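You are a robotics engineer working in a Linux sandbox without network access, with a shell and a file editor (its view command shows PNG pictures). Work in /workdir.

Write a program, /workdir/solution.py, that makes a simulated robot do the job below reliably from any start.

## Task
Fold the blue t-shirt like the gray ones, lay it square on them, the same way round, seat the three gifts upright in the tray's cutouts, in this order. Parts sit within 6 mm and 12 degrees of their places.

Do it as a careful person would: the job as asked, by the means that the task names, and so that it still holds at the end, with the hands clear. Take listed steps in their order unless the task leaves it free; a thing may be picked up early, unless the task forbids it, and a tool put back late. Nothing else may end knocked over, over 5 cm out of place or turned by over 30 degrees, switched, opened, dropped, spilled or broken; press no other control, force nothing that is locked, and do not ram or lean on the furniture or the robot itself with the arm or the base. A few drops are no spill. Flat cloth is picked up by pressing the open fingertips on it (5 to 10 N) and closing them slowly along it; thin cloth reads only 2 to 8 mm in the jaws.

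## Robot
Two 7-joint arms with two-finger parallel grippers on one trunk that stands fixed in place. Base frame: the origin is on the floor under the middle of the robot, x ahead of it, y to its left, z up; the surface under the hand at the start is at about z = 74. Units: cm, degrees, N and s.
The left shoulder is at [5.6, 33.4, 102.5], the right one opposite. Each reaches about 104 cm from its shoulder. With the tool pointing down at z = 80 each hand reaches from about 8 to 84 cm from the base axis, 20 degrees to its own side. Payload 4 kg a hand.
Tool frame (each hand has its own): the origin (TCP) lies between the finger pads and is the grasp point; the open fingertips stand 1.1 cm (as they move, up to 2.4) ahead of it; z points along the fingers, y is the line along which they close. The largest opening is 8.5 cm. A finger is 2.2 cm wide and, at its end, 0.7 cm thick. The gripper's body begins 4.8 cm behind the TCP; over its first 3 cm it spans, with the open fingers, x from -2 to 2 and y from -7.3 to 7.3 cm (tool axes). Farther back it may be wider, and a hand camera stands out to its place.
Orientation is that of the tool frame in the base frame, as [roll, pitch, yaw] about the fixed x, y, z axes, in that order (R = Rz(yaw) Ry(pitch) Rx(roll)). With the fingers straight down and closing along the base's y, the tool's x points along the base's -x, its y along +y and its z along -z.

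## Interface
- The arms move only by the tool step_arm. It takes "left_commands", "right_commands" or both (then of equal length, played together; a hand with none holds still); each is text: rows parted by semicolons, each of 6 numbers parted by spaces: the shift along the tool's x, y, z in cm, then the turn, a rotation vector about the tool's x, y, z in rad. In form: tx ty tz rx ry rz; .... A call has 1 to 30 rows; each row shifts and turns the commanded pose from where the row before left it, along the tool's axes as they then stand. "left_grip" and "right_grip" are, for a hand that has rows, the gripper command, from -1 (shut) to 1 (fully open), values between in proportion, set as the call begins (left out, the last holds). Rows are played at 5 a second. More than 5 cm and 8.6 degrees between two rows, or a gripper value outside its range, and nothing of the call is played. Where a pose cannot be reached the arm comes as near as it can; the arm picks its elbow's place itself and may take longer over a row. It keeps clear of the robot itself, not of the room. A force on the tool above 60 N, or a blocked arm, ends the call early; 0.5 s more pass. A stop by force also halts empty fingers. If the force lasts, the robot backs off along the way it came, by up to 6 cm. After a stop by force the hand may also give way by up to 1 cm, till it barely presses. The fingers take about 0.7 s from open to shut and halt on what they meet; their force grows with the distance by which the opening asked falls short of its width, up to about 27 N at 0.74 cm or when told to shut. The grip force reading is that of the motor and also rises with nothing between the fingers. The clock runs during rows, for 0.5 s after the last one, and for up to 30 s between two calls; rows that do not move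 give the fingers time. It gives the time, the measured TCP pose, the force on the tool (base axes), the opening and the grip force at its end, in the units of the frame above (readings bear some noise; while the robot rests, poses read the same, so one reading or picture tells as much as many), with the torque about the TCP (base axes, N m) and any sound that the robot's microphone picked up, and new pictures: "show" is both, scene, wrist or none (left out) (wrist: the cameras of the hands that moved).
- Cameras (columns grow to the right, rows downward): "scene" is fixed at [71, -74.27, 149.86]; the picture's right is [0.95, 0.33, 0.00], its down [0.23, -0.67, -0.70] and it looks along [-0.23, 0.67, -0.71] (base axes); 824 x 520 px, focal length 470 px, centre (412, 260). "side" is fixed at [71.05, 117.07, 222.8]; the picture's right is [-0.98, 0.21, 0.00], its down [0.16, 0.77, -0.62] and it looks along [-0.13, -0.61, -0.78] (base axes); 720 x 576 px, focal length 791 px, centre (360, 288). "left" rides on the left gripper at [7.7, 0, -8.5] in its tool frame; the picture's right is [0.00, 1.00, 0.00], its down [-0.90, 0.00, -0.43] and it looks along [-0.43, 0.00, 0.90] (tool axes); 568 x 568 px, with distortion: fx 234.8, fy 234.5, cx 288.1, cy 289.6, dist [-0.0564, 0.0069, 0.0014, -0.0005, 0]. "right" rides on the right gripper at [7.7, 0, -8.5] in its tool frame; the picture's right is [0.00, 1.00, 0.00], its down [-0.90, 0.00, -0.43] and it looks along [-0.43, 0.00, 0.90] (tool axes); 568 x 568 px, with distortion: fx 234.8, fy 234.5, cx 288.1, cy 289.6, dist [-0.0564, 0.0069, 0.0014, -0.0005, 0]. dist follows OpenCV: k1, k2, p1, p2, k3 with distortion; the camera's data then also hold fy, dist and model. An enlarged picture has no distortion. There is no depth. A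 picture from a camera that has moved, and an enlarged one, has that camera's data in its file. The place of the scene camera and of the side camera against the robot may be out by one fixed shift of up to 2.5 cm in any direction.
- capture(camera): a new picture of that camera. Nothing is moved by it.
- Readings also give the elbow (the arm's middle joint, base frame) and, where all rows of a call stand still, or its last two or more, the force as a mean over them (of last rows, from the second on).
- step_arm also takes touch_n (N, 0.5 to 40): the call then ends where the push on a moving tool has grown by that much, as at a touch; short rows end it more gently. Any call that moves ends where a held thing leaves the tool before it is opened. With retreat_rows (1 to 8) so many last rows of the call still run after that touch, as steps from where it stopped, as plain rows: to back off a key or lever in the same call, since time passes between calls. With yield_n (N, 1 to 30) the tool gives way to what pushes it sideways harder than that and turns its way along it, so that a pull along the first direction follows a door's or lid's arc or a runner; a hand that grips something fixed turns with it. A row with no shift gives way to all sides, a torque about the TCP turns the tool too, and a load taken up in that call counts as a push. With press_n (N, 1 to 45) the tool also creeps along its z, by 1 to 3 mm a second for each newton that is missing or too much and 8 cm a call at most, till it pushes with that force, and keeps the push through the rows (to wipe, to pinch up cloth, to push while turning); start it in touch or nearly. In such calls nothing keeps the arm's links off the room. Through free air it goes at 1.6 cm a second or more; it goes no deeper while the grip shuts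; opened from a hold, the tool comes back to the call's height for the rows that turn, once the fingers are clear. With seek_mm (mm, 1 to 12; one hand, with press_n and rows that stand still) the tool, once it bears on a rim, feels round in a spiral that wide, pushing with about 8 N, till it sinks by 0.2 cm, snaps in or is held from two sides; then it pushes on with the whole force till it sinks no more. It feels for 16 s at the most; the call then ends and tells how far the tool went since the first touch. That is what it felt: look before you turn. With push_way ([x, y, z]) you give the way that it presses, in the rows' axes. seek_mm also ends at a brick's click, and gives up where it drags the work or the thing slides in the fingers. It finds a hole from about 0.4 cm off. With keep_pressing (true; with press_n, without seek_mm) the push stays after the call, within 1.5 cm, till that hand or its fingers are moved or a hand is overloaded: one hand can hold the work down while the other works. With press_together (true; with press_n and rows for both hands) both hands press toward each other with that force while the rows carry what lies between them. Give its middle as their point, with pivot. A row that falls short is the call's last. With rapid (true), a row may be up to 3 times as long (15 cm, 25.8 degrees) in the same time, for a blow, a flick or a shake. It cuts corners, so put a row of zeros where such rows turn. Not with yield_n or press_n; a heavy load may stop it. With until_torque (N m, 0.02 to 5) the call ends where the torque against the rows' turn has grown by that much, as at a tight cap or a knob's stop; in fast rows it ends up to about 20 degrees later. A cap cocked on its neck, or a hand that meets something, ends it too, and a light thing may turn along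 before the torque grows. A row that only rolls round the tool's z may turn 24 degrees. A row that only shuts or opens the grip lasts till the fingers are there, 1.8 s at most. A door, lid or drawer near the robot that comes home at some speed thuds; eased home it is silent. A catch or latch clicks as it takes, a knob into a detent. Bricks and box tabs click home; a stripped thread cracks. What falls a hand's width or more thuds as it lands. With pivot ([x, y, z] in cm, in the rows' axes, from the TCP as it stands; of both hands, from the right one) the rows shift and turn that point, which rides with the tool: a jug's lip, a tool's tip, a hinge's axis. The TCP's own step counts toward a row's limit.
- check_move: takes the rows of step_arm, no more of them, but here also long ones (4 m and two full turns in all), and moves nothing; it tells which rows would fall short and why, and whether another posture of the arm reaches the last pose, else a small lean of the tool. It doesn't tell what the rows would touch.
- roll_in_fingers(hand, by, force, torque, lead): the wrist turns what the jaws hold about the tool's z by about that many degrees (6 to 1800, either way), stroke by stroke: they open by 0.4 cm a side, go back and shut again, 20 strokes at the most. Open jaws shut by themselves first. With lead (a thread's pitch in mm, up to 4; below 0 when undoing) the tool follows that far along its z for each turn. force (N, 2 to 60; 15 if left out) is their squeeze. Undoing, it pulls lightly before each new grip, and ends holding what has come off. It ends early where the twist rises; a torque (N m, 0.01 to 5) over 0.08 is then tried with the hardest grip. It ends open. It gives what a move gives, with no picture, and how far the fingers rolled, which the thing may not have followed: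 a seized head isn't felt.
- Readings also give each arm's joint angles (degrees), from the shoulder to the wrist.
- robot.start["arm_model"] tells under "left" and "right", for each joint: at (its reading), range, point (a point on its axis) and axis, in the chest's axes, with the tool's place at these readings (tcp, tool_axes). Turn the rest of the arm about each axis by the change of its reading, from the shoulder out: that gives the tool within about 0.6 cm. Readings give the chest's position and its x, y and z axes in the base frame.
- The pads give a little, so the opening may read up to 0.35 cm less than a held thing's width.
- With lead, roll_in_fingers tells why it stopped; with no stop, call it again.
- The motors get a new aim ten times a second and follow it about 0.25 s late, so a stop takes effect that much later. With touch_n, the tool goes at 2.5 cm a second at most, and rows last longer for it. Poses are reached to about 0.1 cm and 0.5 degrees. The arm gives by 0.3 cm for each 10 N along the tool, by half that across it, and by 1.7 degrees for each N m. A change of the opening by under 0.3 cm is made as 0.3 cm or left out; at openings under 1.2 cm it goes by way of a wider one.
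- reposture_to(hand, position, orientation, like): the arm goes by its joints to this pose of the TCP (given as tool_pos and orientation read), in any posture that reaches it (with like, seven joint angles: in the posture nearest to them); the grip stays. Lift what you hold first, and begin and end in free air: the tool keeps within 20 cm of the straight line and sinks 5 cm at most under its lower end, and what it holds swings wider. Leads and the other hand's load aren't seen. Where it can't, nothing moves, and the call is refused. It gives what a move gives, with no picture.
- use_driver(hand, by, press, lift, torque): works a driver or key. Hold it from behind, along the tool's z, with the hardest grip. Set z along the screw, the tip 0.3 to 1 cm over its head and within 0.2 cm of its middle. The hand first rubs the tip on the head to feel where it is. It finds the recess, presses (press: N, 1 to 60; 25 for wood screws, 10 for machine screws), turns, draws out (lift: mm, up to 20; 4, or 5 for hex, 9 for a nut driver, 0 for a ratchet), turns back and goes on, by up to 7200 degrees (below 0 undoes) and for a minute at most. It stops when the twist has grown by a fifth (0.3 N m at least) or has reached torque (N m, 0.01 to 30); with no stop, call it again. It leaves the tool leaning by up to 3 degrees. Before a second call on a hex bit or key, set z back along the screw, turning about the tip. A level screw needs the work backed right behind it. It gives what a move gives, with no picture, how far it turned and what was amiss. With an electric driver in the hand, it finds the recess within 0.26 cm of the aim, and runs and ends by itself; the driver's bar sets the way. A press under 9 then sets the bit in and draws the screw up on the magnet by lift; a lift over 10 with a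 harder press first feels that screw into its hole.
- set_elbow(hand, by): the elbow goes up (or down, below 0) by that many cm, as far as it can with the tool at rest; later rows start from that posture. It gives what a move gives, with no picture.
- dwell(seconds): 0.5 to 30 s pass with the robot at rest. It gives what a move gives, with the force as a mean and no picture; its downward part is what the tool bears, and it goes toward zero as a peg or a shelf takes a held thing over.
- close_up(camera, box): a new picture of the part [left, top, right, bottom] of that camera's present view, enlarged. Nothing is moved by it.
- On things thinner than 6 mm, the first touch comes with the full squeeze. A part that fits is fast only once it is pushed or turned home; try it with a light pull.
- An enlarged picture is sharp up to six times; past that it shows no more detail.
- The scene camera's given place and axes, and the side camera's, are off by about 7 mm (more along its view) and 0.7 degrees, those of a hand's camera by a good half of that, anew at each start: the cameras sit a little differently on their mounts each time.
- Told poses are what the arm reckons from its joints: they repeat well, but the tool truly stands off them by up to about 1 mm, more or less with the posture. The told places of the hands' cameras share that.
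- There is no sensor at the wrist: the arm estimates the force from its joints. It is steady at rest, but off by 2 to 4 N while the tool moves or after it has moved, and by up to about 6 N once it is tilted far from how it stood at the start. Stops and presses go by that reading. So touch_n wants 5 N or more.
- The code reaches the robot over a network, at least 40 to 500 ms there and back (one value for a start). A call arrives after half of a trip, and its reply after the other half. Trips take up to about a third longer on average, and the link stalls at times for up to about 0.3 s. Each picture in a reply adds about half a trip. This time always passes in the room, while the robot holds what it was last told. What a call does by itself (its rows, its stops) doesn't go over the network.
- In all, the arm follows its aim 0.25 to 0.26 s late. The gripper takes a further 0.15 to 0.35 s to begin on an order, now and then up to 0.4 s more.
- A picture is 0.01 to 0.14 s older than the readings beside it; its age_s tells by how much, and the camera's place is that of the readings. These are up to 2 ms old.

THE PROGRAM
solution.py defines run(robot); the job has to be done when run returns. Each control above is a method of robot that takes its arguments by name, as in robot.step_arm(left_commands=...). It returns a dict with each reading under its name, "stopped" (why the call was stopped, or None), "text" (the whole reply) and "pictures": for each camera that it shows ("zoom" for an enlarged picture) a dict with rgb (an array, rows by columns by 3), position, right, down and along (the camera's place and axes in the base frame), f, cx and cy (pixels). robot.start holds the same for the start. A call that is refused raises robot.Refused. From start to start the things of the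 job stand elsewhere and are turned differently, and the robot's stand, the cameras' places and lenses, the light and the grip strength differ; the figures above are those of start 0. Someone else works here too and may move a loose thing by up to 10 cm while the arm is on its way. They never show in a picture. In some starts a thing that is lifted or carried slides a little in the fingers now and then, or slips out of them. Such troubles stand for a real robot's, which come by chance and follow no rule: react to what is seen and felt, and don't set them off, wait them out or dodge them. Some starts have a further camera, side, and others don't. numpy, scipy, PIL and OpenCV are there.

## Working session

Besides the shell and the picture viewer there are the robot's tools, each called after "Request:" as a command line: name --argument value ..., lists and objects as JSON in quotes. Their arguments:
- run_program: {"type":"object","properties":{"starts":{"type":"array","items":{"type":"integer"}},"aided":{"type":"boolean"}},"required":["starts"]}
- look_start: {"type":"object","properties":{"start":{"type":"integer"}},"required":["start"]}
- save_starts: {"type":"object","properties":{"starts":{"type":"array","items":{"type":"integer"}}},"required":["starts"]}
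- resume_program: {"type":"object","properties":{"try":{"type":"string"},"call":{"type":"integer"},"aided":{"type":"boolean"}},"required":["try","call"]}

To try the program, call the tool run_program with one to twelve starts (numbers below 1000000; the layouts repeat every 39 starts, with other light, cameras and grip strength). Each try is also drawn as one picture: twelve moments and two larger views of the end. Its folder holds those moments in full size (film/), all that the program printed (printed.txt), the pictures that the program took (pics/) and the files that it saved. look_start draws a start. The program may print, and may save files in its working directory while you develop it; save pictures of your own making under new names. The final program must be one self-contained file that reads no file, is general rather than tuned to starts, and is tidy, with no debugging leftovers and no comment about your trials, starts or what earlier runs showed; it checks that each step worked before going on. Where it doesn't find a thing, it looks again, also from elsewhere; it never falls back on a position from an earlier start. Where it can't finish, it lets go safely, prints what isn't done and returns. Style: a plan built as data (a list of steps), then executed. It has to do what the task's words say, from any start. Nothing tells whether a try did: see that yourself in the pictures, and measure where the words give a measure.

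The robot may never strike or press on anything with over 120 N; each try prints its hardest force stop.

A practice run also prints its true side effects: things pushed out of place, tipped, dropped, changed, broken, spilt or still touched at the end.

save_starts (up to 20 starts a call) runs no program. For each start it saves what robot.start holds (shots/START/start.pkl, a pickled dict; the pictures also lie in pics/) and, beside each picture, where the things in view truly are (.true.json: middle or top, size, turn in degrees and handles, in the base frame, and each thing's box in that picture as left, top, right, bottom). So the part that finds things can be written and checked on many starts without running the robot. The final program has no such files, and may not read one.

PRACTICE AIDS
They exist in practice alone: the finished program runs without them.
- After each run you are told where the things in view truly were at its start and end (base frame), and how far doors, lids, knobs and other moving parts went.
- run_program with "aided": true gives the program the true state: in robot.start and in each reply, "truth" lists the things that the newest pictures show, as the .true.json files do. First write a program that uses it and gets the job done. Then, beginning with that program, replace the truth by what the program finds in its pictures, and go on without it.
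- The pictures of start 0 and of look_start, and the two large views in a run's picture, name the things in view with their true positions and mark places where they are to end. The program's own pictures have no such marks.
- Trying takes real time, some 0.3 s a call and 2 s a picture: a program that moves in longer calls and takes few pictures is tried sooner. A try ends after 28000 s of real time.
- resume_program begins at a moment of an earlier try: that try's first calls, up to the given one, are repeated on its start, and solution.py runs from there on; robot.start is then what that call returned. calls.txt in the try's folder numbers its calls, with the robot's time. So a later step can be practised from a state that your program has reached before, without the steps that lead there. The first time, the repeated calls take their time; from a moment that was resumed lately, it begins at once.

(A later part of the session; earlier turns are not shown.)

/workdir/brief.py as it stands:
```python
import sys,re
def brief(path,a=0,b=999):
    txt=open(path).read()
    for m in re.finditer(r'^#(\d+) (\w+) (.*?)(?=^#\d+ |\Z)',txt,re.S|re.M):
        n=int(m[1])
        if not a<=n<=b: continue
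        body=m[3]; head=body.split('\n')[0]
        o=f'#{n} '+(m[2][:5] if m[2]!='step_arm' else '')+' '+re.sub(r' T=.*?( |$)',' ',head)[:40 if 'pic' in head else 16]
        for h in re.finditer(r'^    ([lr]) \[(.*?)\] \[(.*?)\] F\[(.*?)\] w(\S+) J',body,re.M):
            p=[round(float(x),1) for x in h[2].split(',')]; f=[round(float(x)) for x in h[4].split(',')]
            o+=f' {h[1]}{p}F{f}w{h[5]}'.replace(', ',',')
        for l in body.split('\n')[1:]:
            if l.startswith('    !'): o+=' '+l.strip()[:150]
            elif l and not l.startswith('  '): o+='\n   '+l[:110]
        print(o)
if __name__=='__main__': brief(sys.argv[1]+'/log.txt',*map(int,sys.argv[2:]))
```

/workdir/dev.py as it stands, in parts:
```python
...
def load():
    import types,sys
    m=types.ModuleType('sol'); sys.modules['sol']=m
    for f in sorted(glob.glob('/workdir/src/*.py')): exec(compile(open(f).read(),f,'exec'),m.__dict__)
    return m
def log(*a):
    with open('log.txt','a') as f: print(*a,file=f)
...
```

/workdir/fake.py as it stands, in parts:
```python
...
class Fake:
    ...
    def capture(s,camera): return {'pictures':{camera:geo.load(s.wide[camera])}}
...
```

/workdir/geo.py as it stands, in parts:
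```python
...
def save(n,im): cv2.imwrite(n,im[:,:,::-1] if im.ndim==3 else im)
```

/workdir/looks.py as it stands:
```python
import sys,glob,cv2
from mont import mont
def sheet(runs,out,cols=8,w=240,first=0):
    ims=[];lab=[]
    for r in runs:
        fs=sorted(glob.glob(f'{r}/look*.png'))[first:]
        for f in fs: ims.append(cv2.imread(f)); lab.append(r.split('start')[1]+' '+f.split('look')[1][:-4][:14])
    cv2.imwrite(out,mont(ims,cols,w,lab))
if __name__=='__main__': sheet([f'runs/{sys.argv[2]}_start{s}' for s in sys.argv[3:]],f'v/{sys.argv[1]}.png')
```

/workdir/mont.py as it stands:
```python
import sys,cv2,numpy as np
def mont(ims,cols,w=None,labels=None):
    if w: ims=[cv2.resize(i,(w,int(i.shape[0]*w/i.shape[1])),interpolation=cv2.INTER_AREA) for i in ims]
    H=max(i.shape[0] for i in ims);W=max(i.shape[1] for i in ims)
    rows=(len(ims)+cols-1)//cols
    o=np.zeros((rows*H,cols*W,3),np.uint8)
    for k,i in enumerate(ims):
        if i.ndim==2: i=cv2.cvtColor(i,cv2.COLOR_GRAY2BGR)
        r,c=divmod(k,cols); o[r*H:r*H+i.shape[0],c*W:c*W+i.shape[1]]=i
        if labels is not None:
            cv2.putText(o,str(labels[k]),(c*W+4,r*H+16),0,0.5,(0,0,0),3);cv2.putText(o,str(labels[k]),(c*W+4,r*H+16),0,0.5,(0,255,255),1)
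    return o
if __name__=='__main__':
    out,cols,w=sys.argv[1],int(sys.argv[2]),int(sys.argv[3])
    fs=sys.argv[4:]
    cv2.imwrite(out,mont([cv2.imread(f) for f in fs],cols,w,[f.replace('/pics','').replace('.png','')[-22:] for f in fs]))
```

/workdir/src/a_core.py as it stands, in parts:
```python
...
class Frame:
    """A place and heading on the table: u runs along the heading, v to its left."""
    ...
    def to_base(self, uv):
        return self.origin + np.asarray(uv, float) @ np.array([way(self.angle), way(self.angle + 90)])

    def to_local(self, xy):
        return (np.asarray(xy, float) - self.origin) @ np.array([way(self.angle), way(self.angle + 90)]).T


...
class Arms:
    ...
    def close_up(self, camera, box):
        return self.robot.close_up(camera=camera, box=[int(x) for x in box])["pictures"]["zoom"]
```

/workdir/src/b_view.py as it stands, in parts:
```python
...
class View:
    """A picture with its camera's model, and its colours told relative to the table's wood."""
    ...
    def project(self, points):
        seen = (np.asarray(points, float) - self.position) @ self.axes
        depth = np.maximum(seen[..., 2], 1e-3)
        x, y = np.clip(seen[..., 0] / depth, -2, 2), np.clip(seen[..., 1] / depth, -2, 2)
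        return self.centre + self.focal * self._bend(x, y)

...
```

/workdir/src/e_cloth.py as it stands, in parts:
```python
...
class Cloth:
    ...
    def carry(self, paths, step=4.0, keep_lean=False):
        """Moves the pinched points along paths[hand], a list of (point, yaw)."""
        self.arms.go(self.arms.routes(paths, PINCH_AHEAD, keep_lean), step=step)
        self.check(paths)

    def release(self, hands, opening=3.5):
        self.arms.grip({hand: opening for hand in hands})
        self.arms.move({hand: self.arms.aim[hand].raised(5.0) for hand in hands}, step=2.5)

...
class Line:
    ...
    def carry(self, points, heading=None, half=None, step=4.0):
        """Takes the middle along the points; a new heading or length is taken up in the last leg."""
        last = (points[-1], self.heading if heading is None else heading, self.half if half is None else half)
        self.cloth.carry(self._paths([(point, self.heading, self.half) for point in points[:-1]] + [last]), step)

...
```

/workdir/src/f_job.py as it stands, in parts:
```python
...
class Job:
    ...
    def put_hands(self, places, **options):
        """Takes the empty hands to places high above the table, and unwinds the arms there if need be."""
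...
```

Request:
run_program --starts '[39,42,62,50,49,44]'

```text
start 39: the program ran to its end; ended at 257 s after 85 calls; force stops 0; side effects: none; picture: runs/011_start39/film.png
truly, at the start (base frame, cm): blue t-shirt middle [52.3, 5.9, 77.2], its own corners (two of the hem, then the upper outer ends) [[44.4, 5.5, 74.1], [51.6, 6.4, 74.1], [57.2, -3.9, 74.1], [46.8, 13.6, 74.1]], the middle of its top edge [60.7, 3.7, 74.5], 21% lying open; gift tray middle [63.9, -24.9, 74.9], turned 174.0 degrees; soap tin middle [59.6, 48.1, 76.5], turned -96.0 degrees; coin purse middle [60.2, 31.4, 76.3], turned -107.0 degrees; suede brush middle [59.9, 41.1, 76.5], turned 105.0 degrees; folded gray t-shirt middle [64.4, -19.5, 77.5], turned 175.0 degrees; gift board middle [55.4, 39.7, 74.6], turned -89.0 degrees; folded gray t-shirt middle [63.9, -20.1, 75.4], turned 174.0 degrees
truly, at the end (base frame, cm): blue t-shirt middle [64.2, -17.5, 80.0], its own corners (two of the hem, then the upper outer ends) [[74.2, -25.4, 79.9], [55.3, -23.4, 78.8], [63.9, -15.9, 79.5], [69.0, -24.9, 79.5]], the middle of its top edge [62.4, -28.9, 78.7], 31% lying open; gift tray middle [63.9, -24.9, 74.9], turned 174.0 degrees; soap tin middle [59.6, 48.1, 76.5], turned -96.0 degrees; coin purse middle [60.2, 31.4, 76.3], turned -107.0 degrees; suede brush middle [59.9, 41.1, 76.5], turned 105.0 degrees; folded gray t-shirt middle [64.4, -19.5, 77.5], turned 175.0 degrees; gift board middle [55.4, 39.7, 74.6], turned -89.0 degrees; folded gray t-shirt middle [63.9, -20.0, 75.4], turned 174.0 degrees

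start 42: the program ran to its end; ended at 123 s after 48 calls; force stops 0; side effects: none; picture: runs/011_start42/film.png
truly, at the start (base frame, cm): blue t-shirt middle [47.3, 10.9, 77.2], its own corners (two of the hem, then the upper outer ends) [[39.4, 10.5, 74.1], [46.6, 11.4, 74.1], [52.2, 1.1, 74.1], [41.8, 18.6, 74.1]], the middle of its top edge [55.7, 8.7, 74.5], 21% lying open; gift tray middle [44.2, -26.7, 74.9], turned -107.0 degrees; soap tin middle [63.6, 42.4, 76.0], turned 109.0 degrees; coin purse middle [53.9, 34.9, 75.8], turned 91.0 degrees; suede brush middle [43.9, 49.5, 76.5], turned 24.0 degrees; folded gray t-shirt middle [39.1, -25.2, 77.5], turned -107.0 degrees; folded gray t-shirt middle [39.5, -25.5, 75.4], turned -108.0 degrees; gift board middle [52.0, 45.9, 74.6], turned -88.0 degrees
truly, at the end (base frame, cm): blue t-shirt middle [53.8, 13.2, 75.0], its own corners (two of the hem, then the upper outer ends) [[75.7, 20.7, 75.5], [74.8, 9.4, 76.6], [45.8, 8.4, 77.1], [43.7, 16.0, 75.6]], the middle of its top edge [34.1, 12.4, 74.2], 45% lying open; gift tray middle [44.2, -26.7, 74.9], turned -107.0 degrees; soap tin middle [63.6, 42.4, 76.0], turned 109.0 degrees; coin purse middle [53.9, 34.8, 75.8], turned 91.0 degrees; suede brush middle [43.9, 49.5, 76.5], turned 24.0 degrees; folded gray t-shirt middle [39.1, -25.2, 77.5], turned -107.0 degrees; folded gray t-shirt middle [39.5, -25.5, 75.4], turned -108.0 degrees

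start 62: the program ran to its end; ended at 138 s after 48 calls; force stops 0; side effects: none; picture: runs/011_start62/film.png
truly, at the start (base frame, cm): blue t-shirt middle [57.3, 20.9, 77.2], its own corners (two of the hem, then the upper outer ends) [[49.4, 20.5, 74.1], [56.6, 21.4, 74.1], [62.2, 11.1, 74.1], [51.8, 28.6, 74.1]], the middle of its top edge [65.7, 18.7, 74.5], 21% lying open; gift tray middle [61.0, -13.9, 74.9], turned -68.0 degrees; soap tin middle [60.7, 63.7, 76.5], turned -117.0 degrees; coin purse middle [64.4, 43.4, 75.8], turned 26.0 degrees; suede brush middle [69.0, 58.1, 76.5], turned 96.0 degrees; folded gray t-shirt middle [56.0, -15.9, 77.5], turned -68.0 degrees; folded gray t-shirt middle [56.6, -15.9, 75.4], turned -69.0 degrees; gift board middle [63.7, 56.1, 74.6], turned -76.0 degrees
truly, at the end (base frame, cm): blue t-shirt middle [56.1, 21.6, 75.0], its own corners (two of the hem, then the upper outer ends) [[77.0, 22.2, 75.2], [74.6, 20.9, 76.0], [47.0, 24.9, 75.4], [44.9, 24.6, 75.5]], the middle of its top edge [36.4, 22.2, 74.3], 43% lying open; gift tray middle [61.0, -13.9, 74.9], turned -68.0 degrees; soap tin middle [60.7, 63.7, 76.5], turned -117.0 degrees; coin purse middle [64.2, 43.3, 75.8], turned 25.0 degrees; suede brush middle [69.0, 58.1, 76.5], turned 96.0 degrees; folded gray t-shirt middle [56.0, -15.9, 77.5], turned -68.0 degrees; folded gray t-shirt middle [56.6, -15.9, 75.4], turned -69.0 degrees

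start 50: the program ran to its end; ended at 263 s after 94 calls; force stops 0; side effects: none; picture: runs/011_start50/film.png
truly, at the start (base frame, cm): blue t-shirt middle [57.5, -63.2, 77.2], its own corners (two of the hem, then the upper outer ends) [[65.4, -62.7, 74.1], [58.2, -63.6, 74.1], [52.6, -53.4, 74.1], [63.0, -70.9, 74.1]], the middle of its top edge [49.1, -61.0, 74.5], 21% lying open; gift tray middle [45.6, -34.3, 74.9], turned -90.0 degrees; soap tin middle [49.7, 36.3, 76.5], turned 162.0 degrees; coin purse middle [42.8, 27.2, 76.3], turned 92.0 degrees; suede brush middle [44.1, 44.4, 76.5], turned -84.0 degrees; folded gray t-shirt middle [40.3, -34.4, 77.5], turned -89.0 degrees; folded gray t-shirt middle [40.9, -34.4, 75.4], turned -90.0 degrees
truly, at the end (base frame, cm): blue t-shirt middle [37.3, -34.6, 79.9], its own corners (two of the hem, then the upper outer ends) [[46.3, -27.5, 80.5], [45.0, -45.5, 76.4], [36.4, -34.8, 80.1], [38.9, -31.3, 79.3]], the middle of its top edge [48.9, -30.7, 78.7], 30% lying open; gift tray middle [45.6, -34.3, 74.9], turned -90.0 degrees; soap tin middle [49.7, 36.3, 76.5], turned 162.0 degrees; coin purse middle [42.8, 27.2, 76.3], turned 92.0 degrees; suede brush middle [44.1, 44.4, 76.5], turned -84.0 degrees; gift board middle [50.9, 36.1, 74.6], turned -87.0 degrees; folded gray t-shirt middle [40.3, -34.4, 77.5], turned -89.0 degrees; folded gray t-shirt middle [40.9, -34.4, 75.4], turned -90.0 degrees

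start 49: the program ran to its end; ended at 238 s after 85 calls; force stops 0; side effects: none; picture: runs/011_start49/film.png
truly, at the start (base frame, cm): blue t-shirt middle [58.1, -53.6, 77.2], its own corners (two of the hem, then the upper outer ends) [[66.0, -53.0, 74.1], [58.8, -54.0, 74.1], [53.0, -43.9, 74.1], [63.8, -61.2, 74.1]], the middle of its top edge [49.7, -51.5, 74.5], 21% lying open; gift tray middle [46.5, -24.8, 74.9], turned -79.0 degrees; soap tin middle [41.2, 48.1, 76.0], turned 129.0 degrees; coin purse middle [59.2, 35.7, 75.9], turned -44.0 degrees; suede brush middle [65.5, 49.0, 75.5], turned 177.0 degrees; folded gray t-shirt middle [41.2, -25.9, 77.5], turned -79.0 degrees; folded gray t-shirt middle [41.9, -25.2, 75.4], turned -79.0 degrees
truly, at the end (base frame, cm): blue t-shirt middle [42.1, -28.6, 80.4], its own corners (two of the hem, then the upper outer ends) [[46.2, -18.0, 81.4], [44.9, -26.4, 81.6], [38.0, -30.4, 80.4], [40.7, -23.9, 80.0]], the middle of its top edge [47.8, -28.8, 80.7], 24% lying open; gift tray middle [46.5, -24.8, 74.9], turned -79.0 degrees; soap tin middle [41.2, 48.1, 76.0], turned 128.0 degrees; coin purse middle [59.2, 35.7, 75.9], turned -45.0 degrees; suede brush middle [65.5, 49.0, 75.5], turned 177.0 degrees; folded gray t-shirt middle [41.2, -25.9, 77.5], turned -79.0 degrees; folded gray t-shirt middle [41.9, -25.2, 75.4], turned -79.0 degrees; gift board middle [52.9, 46.6, 74.6], turned -84.0 degrees

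start 44: the program ran to its end; ended at 110 s after 36 calls; force stops 0; side effects: gift tee is still touched; picture: runs/011_start44/film.png
truly, at the start (base frame, cm): blue t-shirt middle [47.3, 10.9, 77.2], its own corners (two of the hem, then the upper outer ends) [[39.4, 10.5, 74.1], [46.6, 11.4, 74.1], [52.2, 1.1, 74.1], [41.8, 18.6, 74.1]], the middle of its top edge [55.7, 8.7, 74.5], 21% lying open; gift tray middle [50.4, -24.1, 74.9], turned -112.0 degrees; soap tin middle [43.4, 34.3, 76.2], turned 85.0 degrees; coin purse middle [54.8, 35.7, 76.3], turned -6.0 degrees; suede brush middle [43.9, 49.9, 76.5], turned 96.0 degrees; folded gray t-shirt middle [45.4, -22.2, 77.5], turned -111.0 degrees; folded gray t-shirt middle [45.8, -22.3, 75.4], turned -112.0 degrees; gift board middle [52.3, 43.7, 74.6], turned -98.0 degrees
truly, at the end (base frame, cm): blue t-shirt middle [51.0, 13.1, 74.5], its own corners (two of the hem, then the upper outer ends) [[73.2, 28.3, 75.8], [73.1, -2.1, 74.6], [43.6, -7.1, 75.1], [42.0, 32.2, 75.1]], the middle of its top edge [30.7, 12.7, 74.2], 91% lying open; gift tray middle [50.4, -24.1, 74.9], turned -112.0 degrees; soap tin middle [43.0, 34.5, 76.2], turned 66.0 degrees; coin purse middle [54.8, 35.8, 76.3], turned -6.0 degrees; suede brush middle [43.9, 49.9, 76.5], turned 96.0 degrees; folded gray t-shirt middle [45.4, -22.2, 77.5], turned -111.0 degrees; folded gray t-shirt middle [45.8, -22.2, 75.4], turned -112.0 degrees
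```

```bash
cd /workdir; for s in 39 42 62 44 50 49; do echo == $s; grep -E '^(FIT|ON PILE|sol\.|spreading|[A-Z]\w*Error)' runs/011_start$s/log.txt | tail -5| cut -c1-200; done; python3 -c "
from looks import *
sheet(['runs/011_start%d'%s for s in (39,42,62,44,50,49)],'v/a.png',cols=10,w=200,first=1)"
```

```text
== 39
FIT [31.3 11.8] -0.8 miss 0.93 u -0.5 43.8 v -9.9/15.3 -8.4/20.7 -8.5/15.0 -8.9/15.4 -9.0/15.0
FIT [31.4 11.8] 0.2 miss 1.41 u -0.3 43.8 v -9.8/9.9 -8.6/9.0 -8.8/9.4 -9.4/9.4 -9.4/7.8
FIT [30.5 11.3] -0.8 miss 2.27 u 0.2 22.7 v -9.5/9.8 -10.1/10.4 -9.8/10.0
FIT [ 62.5 -30. ] 85.9 miss 2.8 u -0.2 21.6 v -12.1/9.9 -11.2/11.2 -9.4/9.9
ON PILE u -11.642916114055266 9.986943506216479 v -11.967615015746395 12.148120802583096
== 42
FIT [33.3 13.9] 0.2 miss 0.46 u -0.5 42.7 v -15.1/15.4 -18.7/21.0 -15.3/15.7 -15.4/15.5 -15.6/15.2
FIT [33.3 13.9] 0.3 miss 0.45 u -0.5 42.7 v -15.0/15.5 -18.7/21.1 -15.2/15.7 -15.4/15.5 -15.6/15.2
FIT [33.8 14.4] 1.3 miss 2.27 u -0.2 42.7 v -9.2/13.9 -9.0/20.1 -9.1/14.1 -9.3/13.7 -9.0/13.1
FIT [33.8 13.9] 2.6 miss 4.19 u 0.5 42.8 v -9.1/4.7 -9.2/5.1 -9.5/5.3 -9.1/6.8 -8.5/8.4
sol.Trouble: the left fold is off by 4.2 cm
== 62
FIT [35.9 23.8] -3.8 miss 0.44 u -0.4 41.4 v -15.4/15.0 -23.8/20.3 -15.6/15.3 -15.5/15.6 -15.4/15.4
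FIT [35.9 23.8] -3.8 miss 0.44 u -0.4 41.4 v -15.4/15.0 -23.8/20.3 -15.6/15.3 -15.5/15.6 -15.4/15.4
FIT [36.3 24.5] -6.0 miss 1.02 u 0.0 41.5 v -8.8/15.0 -9.1/19.7 -9.3/14.6 -9.1/15.1 -8.6/15.1
FIT [36.8 25.2] -8.0 miss 3.91 u -0.3 41.4 v -9.4/4.8 -9.2/5.5 -9.1/5.7 -8.5/7.1 -7.2/8.9
sol.Trouble: the left fold is off by 3.9 cm
== 44
FIT [56.6 -3.4] 90.5 miss 4.55 u 0.1 37.3 v -14.9/15.6 -12.3/15.8 -11.3/15.7 -12.1/15.2 -15.7/13.8
FIT [56.9 -3.3] 91.0 miss 4.65 u -0.1 37.2 v -14.5/15.9 -12.0/16.0 -11.1/15.9 -12.1/15.3 -15.7/14.0
FIT [30.5 13.6] 1.1 miss 0.29 u -0.3 42.8 v -15.1/15.4 -21.8/18.7 -15.4/15.6 -15.6/15.7 -15.5/15.5
FIT [30.5 13.6] 1.1 miss 0.29 u -0.3 42.8 v -15.1/15.4 -21.8/18.7 -15.4/15.6 -15.6/15.7 -15.5/15.5
sol.Trouble: the right hand holds no cloth
== 50
FIT [31.5 -0.1] 9.2 miss 1.16 u -0.3 40.8 v -8.1/13.8 -9.5/19.6 -10.1/16.1 -9.9/16.0 -9.2/15.7
FIT [31.9 -0.1] 10.3 miss 1.1 u -0.5 40.6 v -8.3/9.8 -9.5/9.3 -9.9/8.6 -9.6/9.6 -8.8/9.7
FIT [32.2  1.9] 3.9 miss 2.28 u 0.1 22.2 v -8.5/8.9 -10.0/9.6 -9.2/9.5
FIT [ 50.1 -32.4] 190.0 miss 2.51 u -0.1 23.0 v -9.3/9.6 -9.8/12.0 -10.3/10.1
ON PILE u -12.910193982741337 10.948753351266788 v -11.697227566534956 10.620677409065813
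== 49
FIT [28.6 13.5] -4.0 miss 0.94 u -0.4 43.5 v -8.5/15.8 -9.2/22.3 -9.3/15.1 -9.1/15.2 -8.8/15.3
FIT [28.9 14. ] -7.3 miss 2.38 u -0.1 43.8 v -7.9/9.1 -8.5/8.9 -8.5/9.0 -7.8/8.8 -6.7/8.6
FIT [26.9 13.9] -5.6 miss 2.82 u 1.1 22.8 v -7.0/9.1 -8.8/8.9 -9.1/9.0
FIT [ 52.7 -18.6] 223.1 miss 4.01 u 1.3 23.1 v -9.4/3.6 -9.0/9.6 -9.5/9.1
ON PILE u -10.348729344633572 9.773179164653836 v -13.833748496232257 10.34559164859325
```

View /workdir/v/a.png

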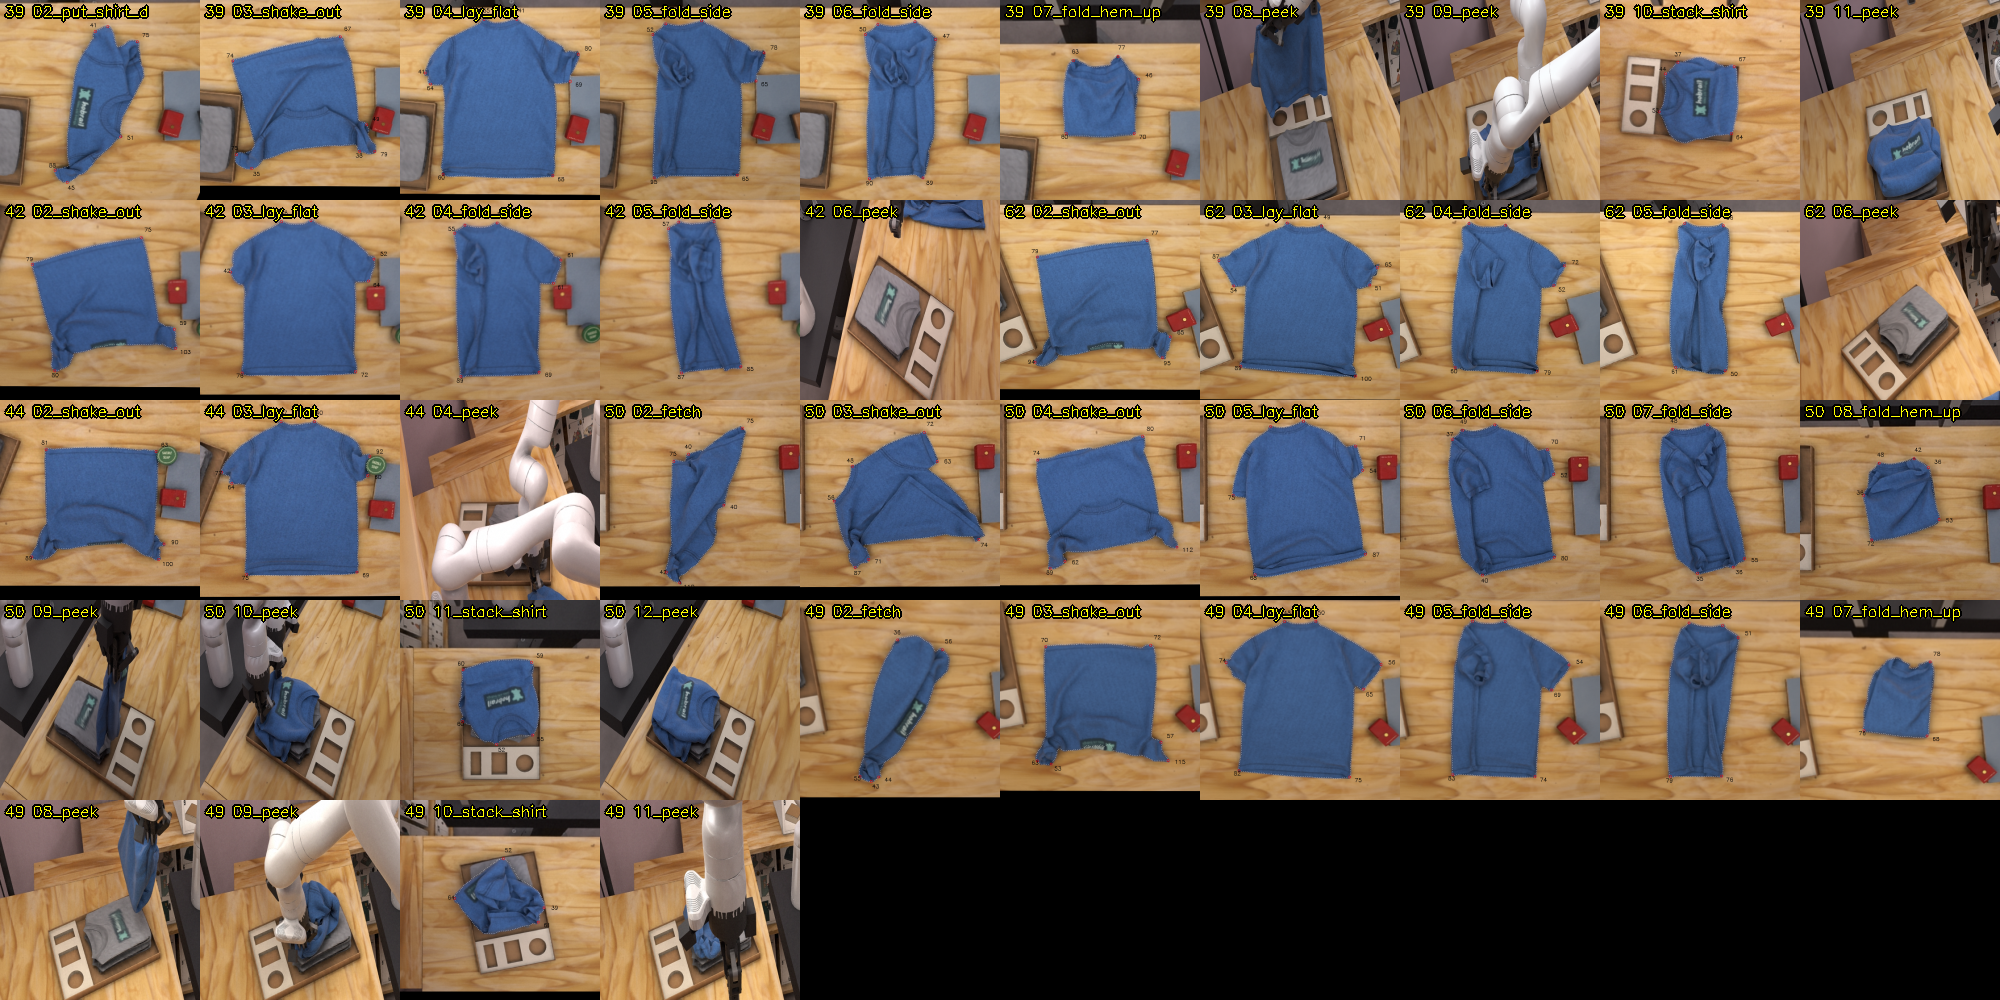

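```bash
cd /workdir; python3 brief.py runs/011_start42 | sed -n '/LOOK 3/,$p' | grep -v -e EXC -e File -e '^    ' | cut -c1-160; tail -22 runs/011_start42/calls.txt | cut -c1-100; ls runs/011_start42/pics | head -8;  python3 brief.py runs/011_start44 | tail -12 | head -8| cut -c1-200
```

```text
   LOOK 3 lay_flat area 1358 print 0 whole True hems 1 [55.  14.2]
   FIT [33.3 13.9] 0.2 miss 0.46 u -0.5 42.7 v -15.1/15.4 -18.7/21.0 -15.3/15.7 -15.4/15.5 -15.6/15.2
   FIT [33.3 13.9] 0.3 miss 0.45 u -0.5 42.7 v -15.0/15.5 -18.7/21.1 -15.2/15.7 -15.4/15.5 -15.6/15.2
   >> fold_side right
#32  7s sim 3.8  l[73.5,-0.2,78.5]F[1,-2,0]w2.96/0.1 r[46.4,-4.6,78.5]F[2,1,1]w3.0/0.1
#33  9s sim 1.3  l[73.5,-0.2,76.7]F[1,0,3]w2.96/0.7 r[46.5,-4.5,76.9]F[0,0,7]w3.04/0.3
#34  13s sim 2.0  l[73.6,-0.2,76.8]F[1,1,3]w0.24/33.3 r[46.5,-4.4,77.0]F[1,2,8]w0.28/32.8
#35  23s sim 4.3  l[73.4,9.5,77.8]F[1,0,1]w0.24/32.4 r[46.1,11.5,77.7]F[1,0,2]w0.28/32.8
#36  14s sim 2.7  l[73.4,9.5,77.8]F[1,0,0]w3.04/0.0 r[46.1,11.5,77.7]F[1,0,1]w2.96/0.1
#37  4s sim 0.9  l[73.4,9.5,82.9]F[1,0,0]w3.04/0.0 r[46.2,11.6,82.8]F[1,1,1]w2.96/0.0
#38  5s sim 3.8  l[48.9,14.3,115.9]F[0,-1,-1]w3.04/0.0 r[42.1,-24.3,108.1]F[1,1,0]w2.96/0.1
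#39 close 1s {'camera': 'left', 'box': [75, 0, 510
   LOOK 4 fold_side area 1000 print 0 whole True hems 0 [55.1 17.8]
   FIT [33.8 14.4] 1.3 miss 2.27 u -0.2 42.7 v -9.2/13.9 -9.0/20.1 -9.1/14.1 -9.3/13.7 -9.0/13.1
   >> fold_side left
#40  7s sim 5.4  l[74.0,28.3,78.5]F[1,-1,0]w3.04/0.0 r[45.3,31.3,78.4]F[1,0,0]w2.96/0.0
#41  6s sim 1.3  l[74.0,28.4,76.6]F[0,0,1]w3.04/0.6 r[45.3,31.5,76.8]F[0,0,4]w3.0/0.2
#42  15s sim 2.6  l[74.0,28.3,76.7]F[1,-2,3]w0.24/32.8 r[45.4,31.5,76.9]F[0,1,6]w0.4/32.6
#43  30s sim 4.5  l[74.0,23.2,78.1]F[0,-2,0]w0.24/32.7 r[45.6,13.4,77.7]F[2,2,2]w0.4/32.7
#44  13s sim 1.8  l[74.0,23.2,78.0]F[2,-2,-1]w3.04/0.1 r[45.6,13.4,77.6]F[1,2,1]w3.0/0.0
#45  6s sim 0.9  l[74.1,23.1,83.1]F[1,0,-1]w3.04/0.0 r[45.6,13.4,82.6]F[1,2,0]w3.0/0.1
#46  7s sim 3.4  l[49.0,17.9,116.0]F[1,-1,-1]w3.04/0.1 r[41.9,-20.7,108.2]F[0,2,0]w3.0/0.0
#47 close 1s {'camera': 'left', 'box': [76, 0, 511
   LOOK 5 fold_side area 636 print 0 whole True hems 0 [56.4 13.6]
   FIT [33.8 13.9] 2.6 miss 4.19 u 0.5 42.8 v -9.1/4.7 -9.2/5.1 -9.5/5.3 -9.1/6.8 -8.5/8.4
   sol.Trouble: the left fold is off by 4.2 cm
#48 close 1s {'camera': 'scene', 'box': [299, 224,
   wall 790.9502394199371
27 76.8 s step_arm
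28 78.7 s step_arm
29 79.8 s step_arm
30 84.4 s step_arm
31 84.5 s close_up
32 88.2 s step_arm
33 89.5 s step_arm
34 91.5 s step_arm
35 95.8 s step_arm
36 98.5 s step_arm
37 99.4 s step_arm
38 103.2 s step_arm
39 103.3 s close_up
40 108.6 s step_arm
41 109.9 s step_arm
42 112.5 s step_arm
43 117.0 s step_arm
44 118.8 s step_arm
45 119.7 s step_arm
46 123.1 s step_arm
47 123.1 s close_up
48 123.4 s close_up
000_left.json
000_left.png
000_right.json
000_right.png
000_scene.json
000_scene.png
000_side.json
000_side.png
   FIT [30.5 13.6] 1.1 miss 0.29 u -0.3 42.8 v -15.1/15.4 -21.8/18.7 -15.4/15.6 -15.6/15.7 -15.5/15.5
   FIT [30.5 13.6] 1.1 miss 0.29 u -0.3 42.8 v -15.1/15.4 -21.8/18.7 -15.4/15.6 -15.6/15.7 -15.5/15.5
   >> fold_side right
#31  8s sim 4.4  l[71.1,-0.1,78.5]F[2,0,-2]w2.96/0.1 r[44.6,-6.9,78.5]F[2,1,0]w2.99/0.1
#32  14s sim 1.6  l[71.1,-0.1,77.4]F[2,-1,1]w2.96/0.0 r[44.6,-6.9,78.1]F[-2,0,2]w2.99/0.4 ! stopped in row 4 (right hand): the force on the tool changed by as much as was asked; the commanded pose now
#33  18s sim 2.0  l[71.2,-0.4,76.7]F[1,-2,1]w2.96/0.1
#34  13s sim 1.4  r[44.6,-6.8,78.1]F[-1,-1,3]w2.99/0.1 ! stopped in row 3 (right hand): the force on the tool changed by as much as was asked; the commanded pose now lies on the row's line, as far alo
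#35  39s sim 6.4  l[71.2,-0.3,76.7]F[2,-1,2]w0.32/11.7 r[44.5,-6.9,78.1]F[0,1,1]w0.0/30.7
```

```bash
cd /workdir; cp exp.py exp_full.py; cat > exp.py <<'E'
import dev,time,os,numpy as np,geo,traceback,cv2
from dev import log
S=dev.load(); S.print=log; S.VARIANT={}
globals().update({k:v for k,v in S.__dict__.items() if not k.startswith('__')})
import pickle
P0=pickle.load(open('/workdir/shots/3/start.pkl','rb'))
def snap(job,tag,mid):
    r=job.arms.robot
    if not hasattr(snap,'v'): snap.v=S.View(r.capture(camera='side')['pictures']['side'],np.ones(3))
    c=snap.v.project(np.array(mid,float)); h=75
    a=r.close_up(camera='side',box=[int(c[0]-h),int(c[1]-h),int(c[0]+h),int(c[1]+h)])['pictures']['zoom']['rgb']
    b=r.capture(camera='left')['pictures']['left']['rgb']; c=r.capture(camera='right')['pictures']['right']['rgb']
    geo.save(f'snap{tag}.png',np.vstack([cv2.resize(x,(400,400),interpolation=cv2.INTER_AREA) for x in(a,c)]))
def run(robot):
    job=S.Job(robot); cl=job.cloth; arms=job.arms
    hinge=Frame(Frame(np.array([33.8,14.4]),1.3).to_base([0,10.05]),1.3)
    uv={h:hinge.to_local(cl.tip(h)[:2]) for h in HANDS}; log(uv)
    snap(job,0,[50,22,78])
    for k,share in enumerate([.25,.5,.7,.85,1]):
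        along,up=way(180*share)
        cl.carry({h:[(at(hinge.to_base([uv[h][0],uv[h][1]*along]),TABLE+.6+.6*uv[h][1]*up+share),arms.aim[h].yaw)] for h in HANDS},step=2,keep_lean=True)
        snap(job,k+1,[50,22,78])
    cl.release(HANDS,3.0); snap(job,6,[50,22,78])
    job.put_hands({'left':[49,18,116],'right':[42,-20,108]}); snap(job,7,[50,22,78])
E
```

```text
(no output)
```

Request:
resume_program --try "011_start42" --call 42

```text
start 42: the program ran to its end; ended at 128 s after 33 calls; force stops 0; side effects: none; picture: runs/012_start42/film.png
truly, at the start (base frame, cm): blue t-shirt middle [47.3, 10.9, 77.2], its own corners (two of the hem, then the upper outer ends) [[39.4, 10.5, 74.1], [46.6, 11.4, 74.1], [52.2, 1.1, 74.1], [41.8, 18.6, 74.1]], the middle of its top edge [55.7, 8.7, 74.5], 21% lying open; gift tray middle [44.2, -26.7, 74.9], turned -107.0 degrees; soap tin middle [63.6, 42.4, 76.0], turned 109.0 degrees; coin purse middle [53.9, 34.9, 75.8], turned 91.0 degrees; suede brush middle [43.9, 49.5, 76.5], turned 24.0 degrees; folded gray t-shirt middle [39.1, -25.2, 77.5], turned -107.0 degrees; folded gray t-shirt middle [39.5, -25.5, 75.4], turned -108.0 degrees; gift board middle [52.0, 45.9, 74.6], turned -88.0 degrees
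truly, at the end (base frame, cm): blue t-shirt middle [53.5, 14.0, 74.9], its own corners (two of the hem, then the upper outer ends) [[75.6, 20.1, 75.5], [75.0, 9.0, 76.6], [45.7, 8.7, 77.1], [44.7, 18.5, 76.1]], the middle of its top edge [33.5, 12.4, 74.3], 48% lying open; gift tray middle [44.2, -26.7, 74.9], turned -107.0 degrees; soap tin middle [63.6, 42.4, 76.0], turned 109.0 degrees; coin purse middle [53.9, 34.8, 75.8], turned 91.0 degrees; suede brush middle [43.9, 49.5, 76.5], turned 24.0 degrees; folded gray t-shirt middle [39.1, -25.2, 77.5], turned -107.0 degrees; folded gray t-shirt middle [39.5, -25.5, 75.4], turned -108.0 degrees
```

```bash
cd /workdir; python3 mont.py v/a.png 8 250 runs/012_start42/snap?.png
```

```text
(no output)
```

View /workdir/v/a.png

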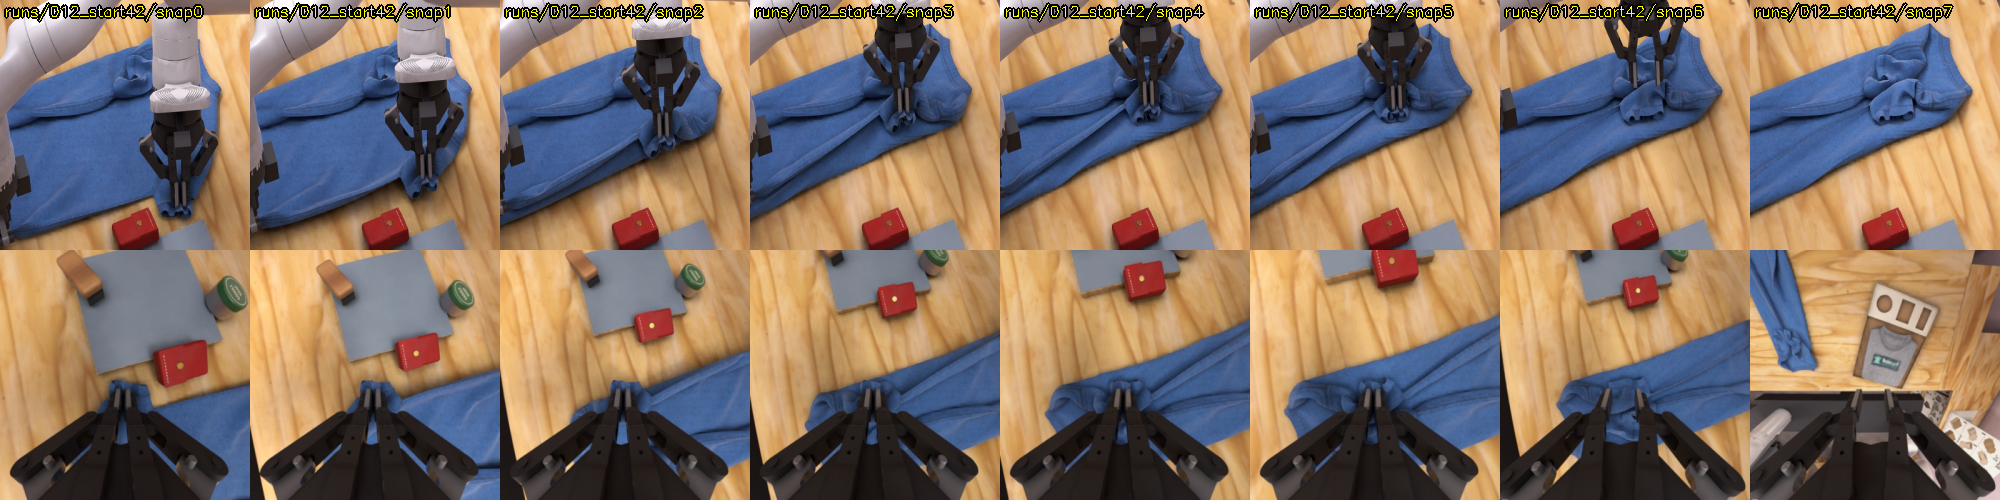

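```bash
cd /workdir; python3 mont.py v/a.png 5 400 runs/011_start39/look{06,07,08,10,11}*.png runs/011_start50/look{07,08,10,11,12}*.png runs/011_start49/look{06,07,08,09,10}*.png;  for s in 39 50 49; do python3 brief.py runs/011_start$s | sed -n '/fold_hem_up$/,$p' | grep -v -e 'close' -e EXC -e File -e '^    ' -e FIT -e LOOK | cut -c1-125 | awk 'NR<6 || /stack_shirt/{c=6} c&&c--' | head -14; done
```

```text
   >> fold_hem_up
#61  25s sim 5.4  l[73.7,18.2,78.7]F[2,0,0]w4.0/0.1 r[73.5,3.8,78.8]F[-2,1,0]w4.04/0.0
#62  35s sim 1.6  l[73.7,18.2,76.7]F[2,0,2]w4.0/0.3 r[73.5,3.7,76.8]F[0,0,0]w4.04/0.1
#63  70s sim 2.5  l[73.7,18.3,76.9]F[1,0,4]w0.36/20.4 r[73.5,3.7,76.9]F[0,1,2]w0.36/21.0
#64  181s sim 5.7  l[35.9,18.1,78.9]F[2,-1,1]w0.36/20.2 r[35.5,4.0,79.1]F[-1,0,0]w0.36/21.2
#65  61s sim 2.3  l[36.0,18.1,78.9]F[1,-1,1]w4.04/0.0 r[35.6,4.0,79.1]F[-1,0,-1]w4.04/0.1
#66  31s sim 1.3  l[36.0,18.1,83.9]F[1,1,-2]w4.04/0.1 r[35.6,3.9,84.1]F[0,1,-1]w4.04/0.1
#67  16s sim 3.8  l[46.9,11.8,115.8]F[1,0,-1]w4.04/0.0 r[41.9,-26.5,108.1]F[-1,2,-1]w4.04/0.2
#69  6s sim 2.4  l[42.0,20.1,107.9]F[2,0,0]w4.04/0.0 r[56.9,-25.2,110.1]F[0,1,0]w4.04/0.0
#70 captu 2s {'camera': 'right'} pic 095_right.png
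   >> stack_shirt
#72  25s sim 6.2  l[51.6,19.4,78.7]F[2,-1,0]w5.04/0.1 r[51.9,3.2,78.7]F[0,1,-1]w5.04/0.1
#73  45s sim 1.6  l[51.6,19.4,76.8]F[1,0,4]w5.04/0.0 r[51.9,3.1,76.8]F[0,0,1]w5.08/0.3
#74  59s sim 2.6  l[51.6,19.3,77.1]F[1,-2,7]w0.72/21.2 r[51.9,3.3,77.1]F[-2,1,8]w0.79/20.6
   >> fold_hem_up
#70  34s sim 5.5  l[68.5,14.2,78.6]F[-1,1,1]w3.96/0.0 r[70.6,-0.1,79.0]F[0,-1,1]w4.04/0.1
#71  36s sim 1.6  l[68.5,14.2,76.8]F[-1,-1,7]w4.0/0.5 r[70.6,-0.1,77.0]F[-1,-2,1]w4.04/0.2
#72  83s sim 2.3  l[68.6,14.1,77.1]F[-2,0,7]w0.48/42.0 r[70.6,-0.1,77.1]F[-2,-1,3]w0.32/42.0
#73  161s sim 4.6  l[37.9,8.7,79.3]F[0,-1,1]w0.48/41.2 r[41.4,-5.4,79.2]F[0,-2,1]w0.28/41.9
#74  52s sim 2.1  l[38.0,8.6,79.2]F[-1,0,1]w3.96/0.0 r[41.4,-5.4,79.3]F[0,-2,1]w4.0/0.2
#75  32s sim 1.2  l[38.0,8.6,84.2]F[0,-1,-1]w3.96/0.1 r[41.4,-5.4,84.4]F[-1,-1,1]w4.0/0.0
#76  18s sim 3.4  l[45.6,3.6,116.1]F[0,0,-1]w3.96/0.0 r[42.0,-34.3,108.3]F[-2,-1,2]w4.0/0.1
#78  5s sim 2.4  l[41.7,19.9,108.0]F[0,-3,-1]w3.96/0.1 r[39.5,-34.5,110.3]F[-1,-1,1]w4.0/0.0
#79 captu 2s {'camera': 'right'} pic 106_right.png
   >> stack_shirt
#81  23s sim 6.8  l[49.5,11.0,78.8]F[0,-3,0]w4.96/0.1 r[53.6,-3.8,78.9]F[0,-1,2]w5.0/0.0
#82  24s sim 1.6  l[49.6,10.9,76.9]F[0,-2,4]w4.96/0.8 r[53.6,-3.8,77.0]F[0,-1,4]w5.0/0.5
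#83  31s sim 2.5  l[49.6,10.9,77.2]F[-3,-1,9]w0.72/41.6 r[53.5,-3.7,77.2]F[-2,-1,6]w0.6/41.8
   >> fold_hem_up
#57  14s sim 5.0  l[70.3,15.9,78.5]F[2,-1,2]w4.04/0.0 r[70.2,3.4,78.7]F[-1,0,2]w4.04/0.0
#58  14s sim 1.4  l[70.4,15.9,76.7]F[1,0,5]w4.04/0.6 r[70.2,3.5,76.8]F[-1,-1,6]w4.04/0.2
#59  71s sim 6.3  l[70.4,15.9,77.1]F[0,-1,8]w0.68/30.0 r[70.1,3.6,77.1]F[-2,0,7]w0.6/17.2
#60  47s sim 5.5  l[35.3,20.4,79.2]F[1,0,3]w0.64/27.5 r[32.1,8.5,79.0]F[-1,0,4]w0.48/33.9
#61  10s sim 2.1  l[35.3,20.4,79.2]F[1,1,2]w4.04/0.1 r[32.1,8.5,79.0]F[-1,0,4]w3.96/0.0
#62  32s sim 1.2  l[35.4,20.4,84.3]F[2,-2,1]w4.04/0.1 r[32.1,8.5,84.0]F[-1,0,2]w3.96/0.0
#63  23s sim 3.7  l[44.1,11.9,116.1]F[2,-2,2]w4.04/0.1 r[41.9,-26.3,108.2]F[0,2,2]w3.96/0.0
#65  6s sim 1.8  l[42.0,20.1,108.0]F[1,-1,1]w4.04/0.1 r[40.4,-25.6,110.3]F[1,0,1]w3.96/0.0
#66 captu 3s {'camera': 'right'} pic 089_right.png
   >> stack_shirt
#68  24s sim 5.5  l[30.8,21.3,79.0]F[2,0,2]w5.52/0.0 r[29.9,8.3,78.9]F[0,3,3]w5.56/0.0
#69  47s sim 1.6  l[30.8,21.3,77.0]F[1,1,3]w5.52/0.0 r[29.9,8.3,76.9]F[-1,1,4]w5.56/0.1
#70  105s sim 3.1  l[30.9,21.2,77.1]F[2,0,9]w0.6/21.6 r[30.0,8.4,77.1]F[0,1,6]w0.36/33.6
```

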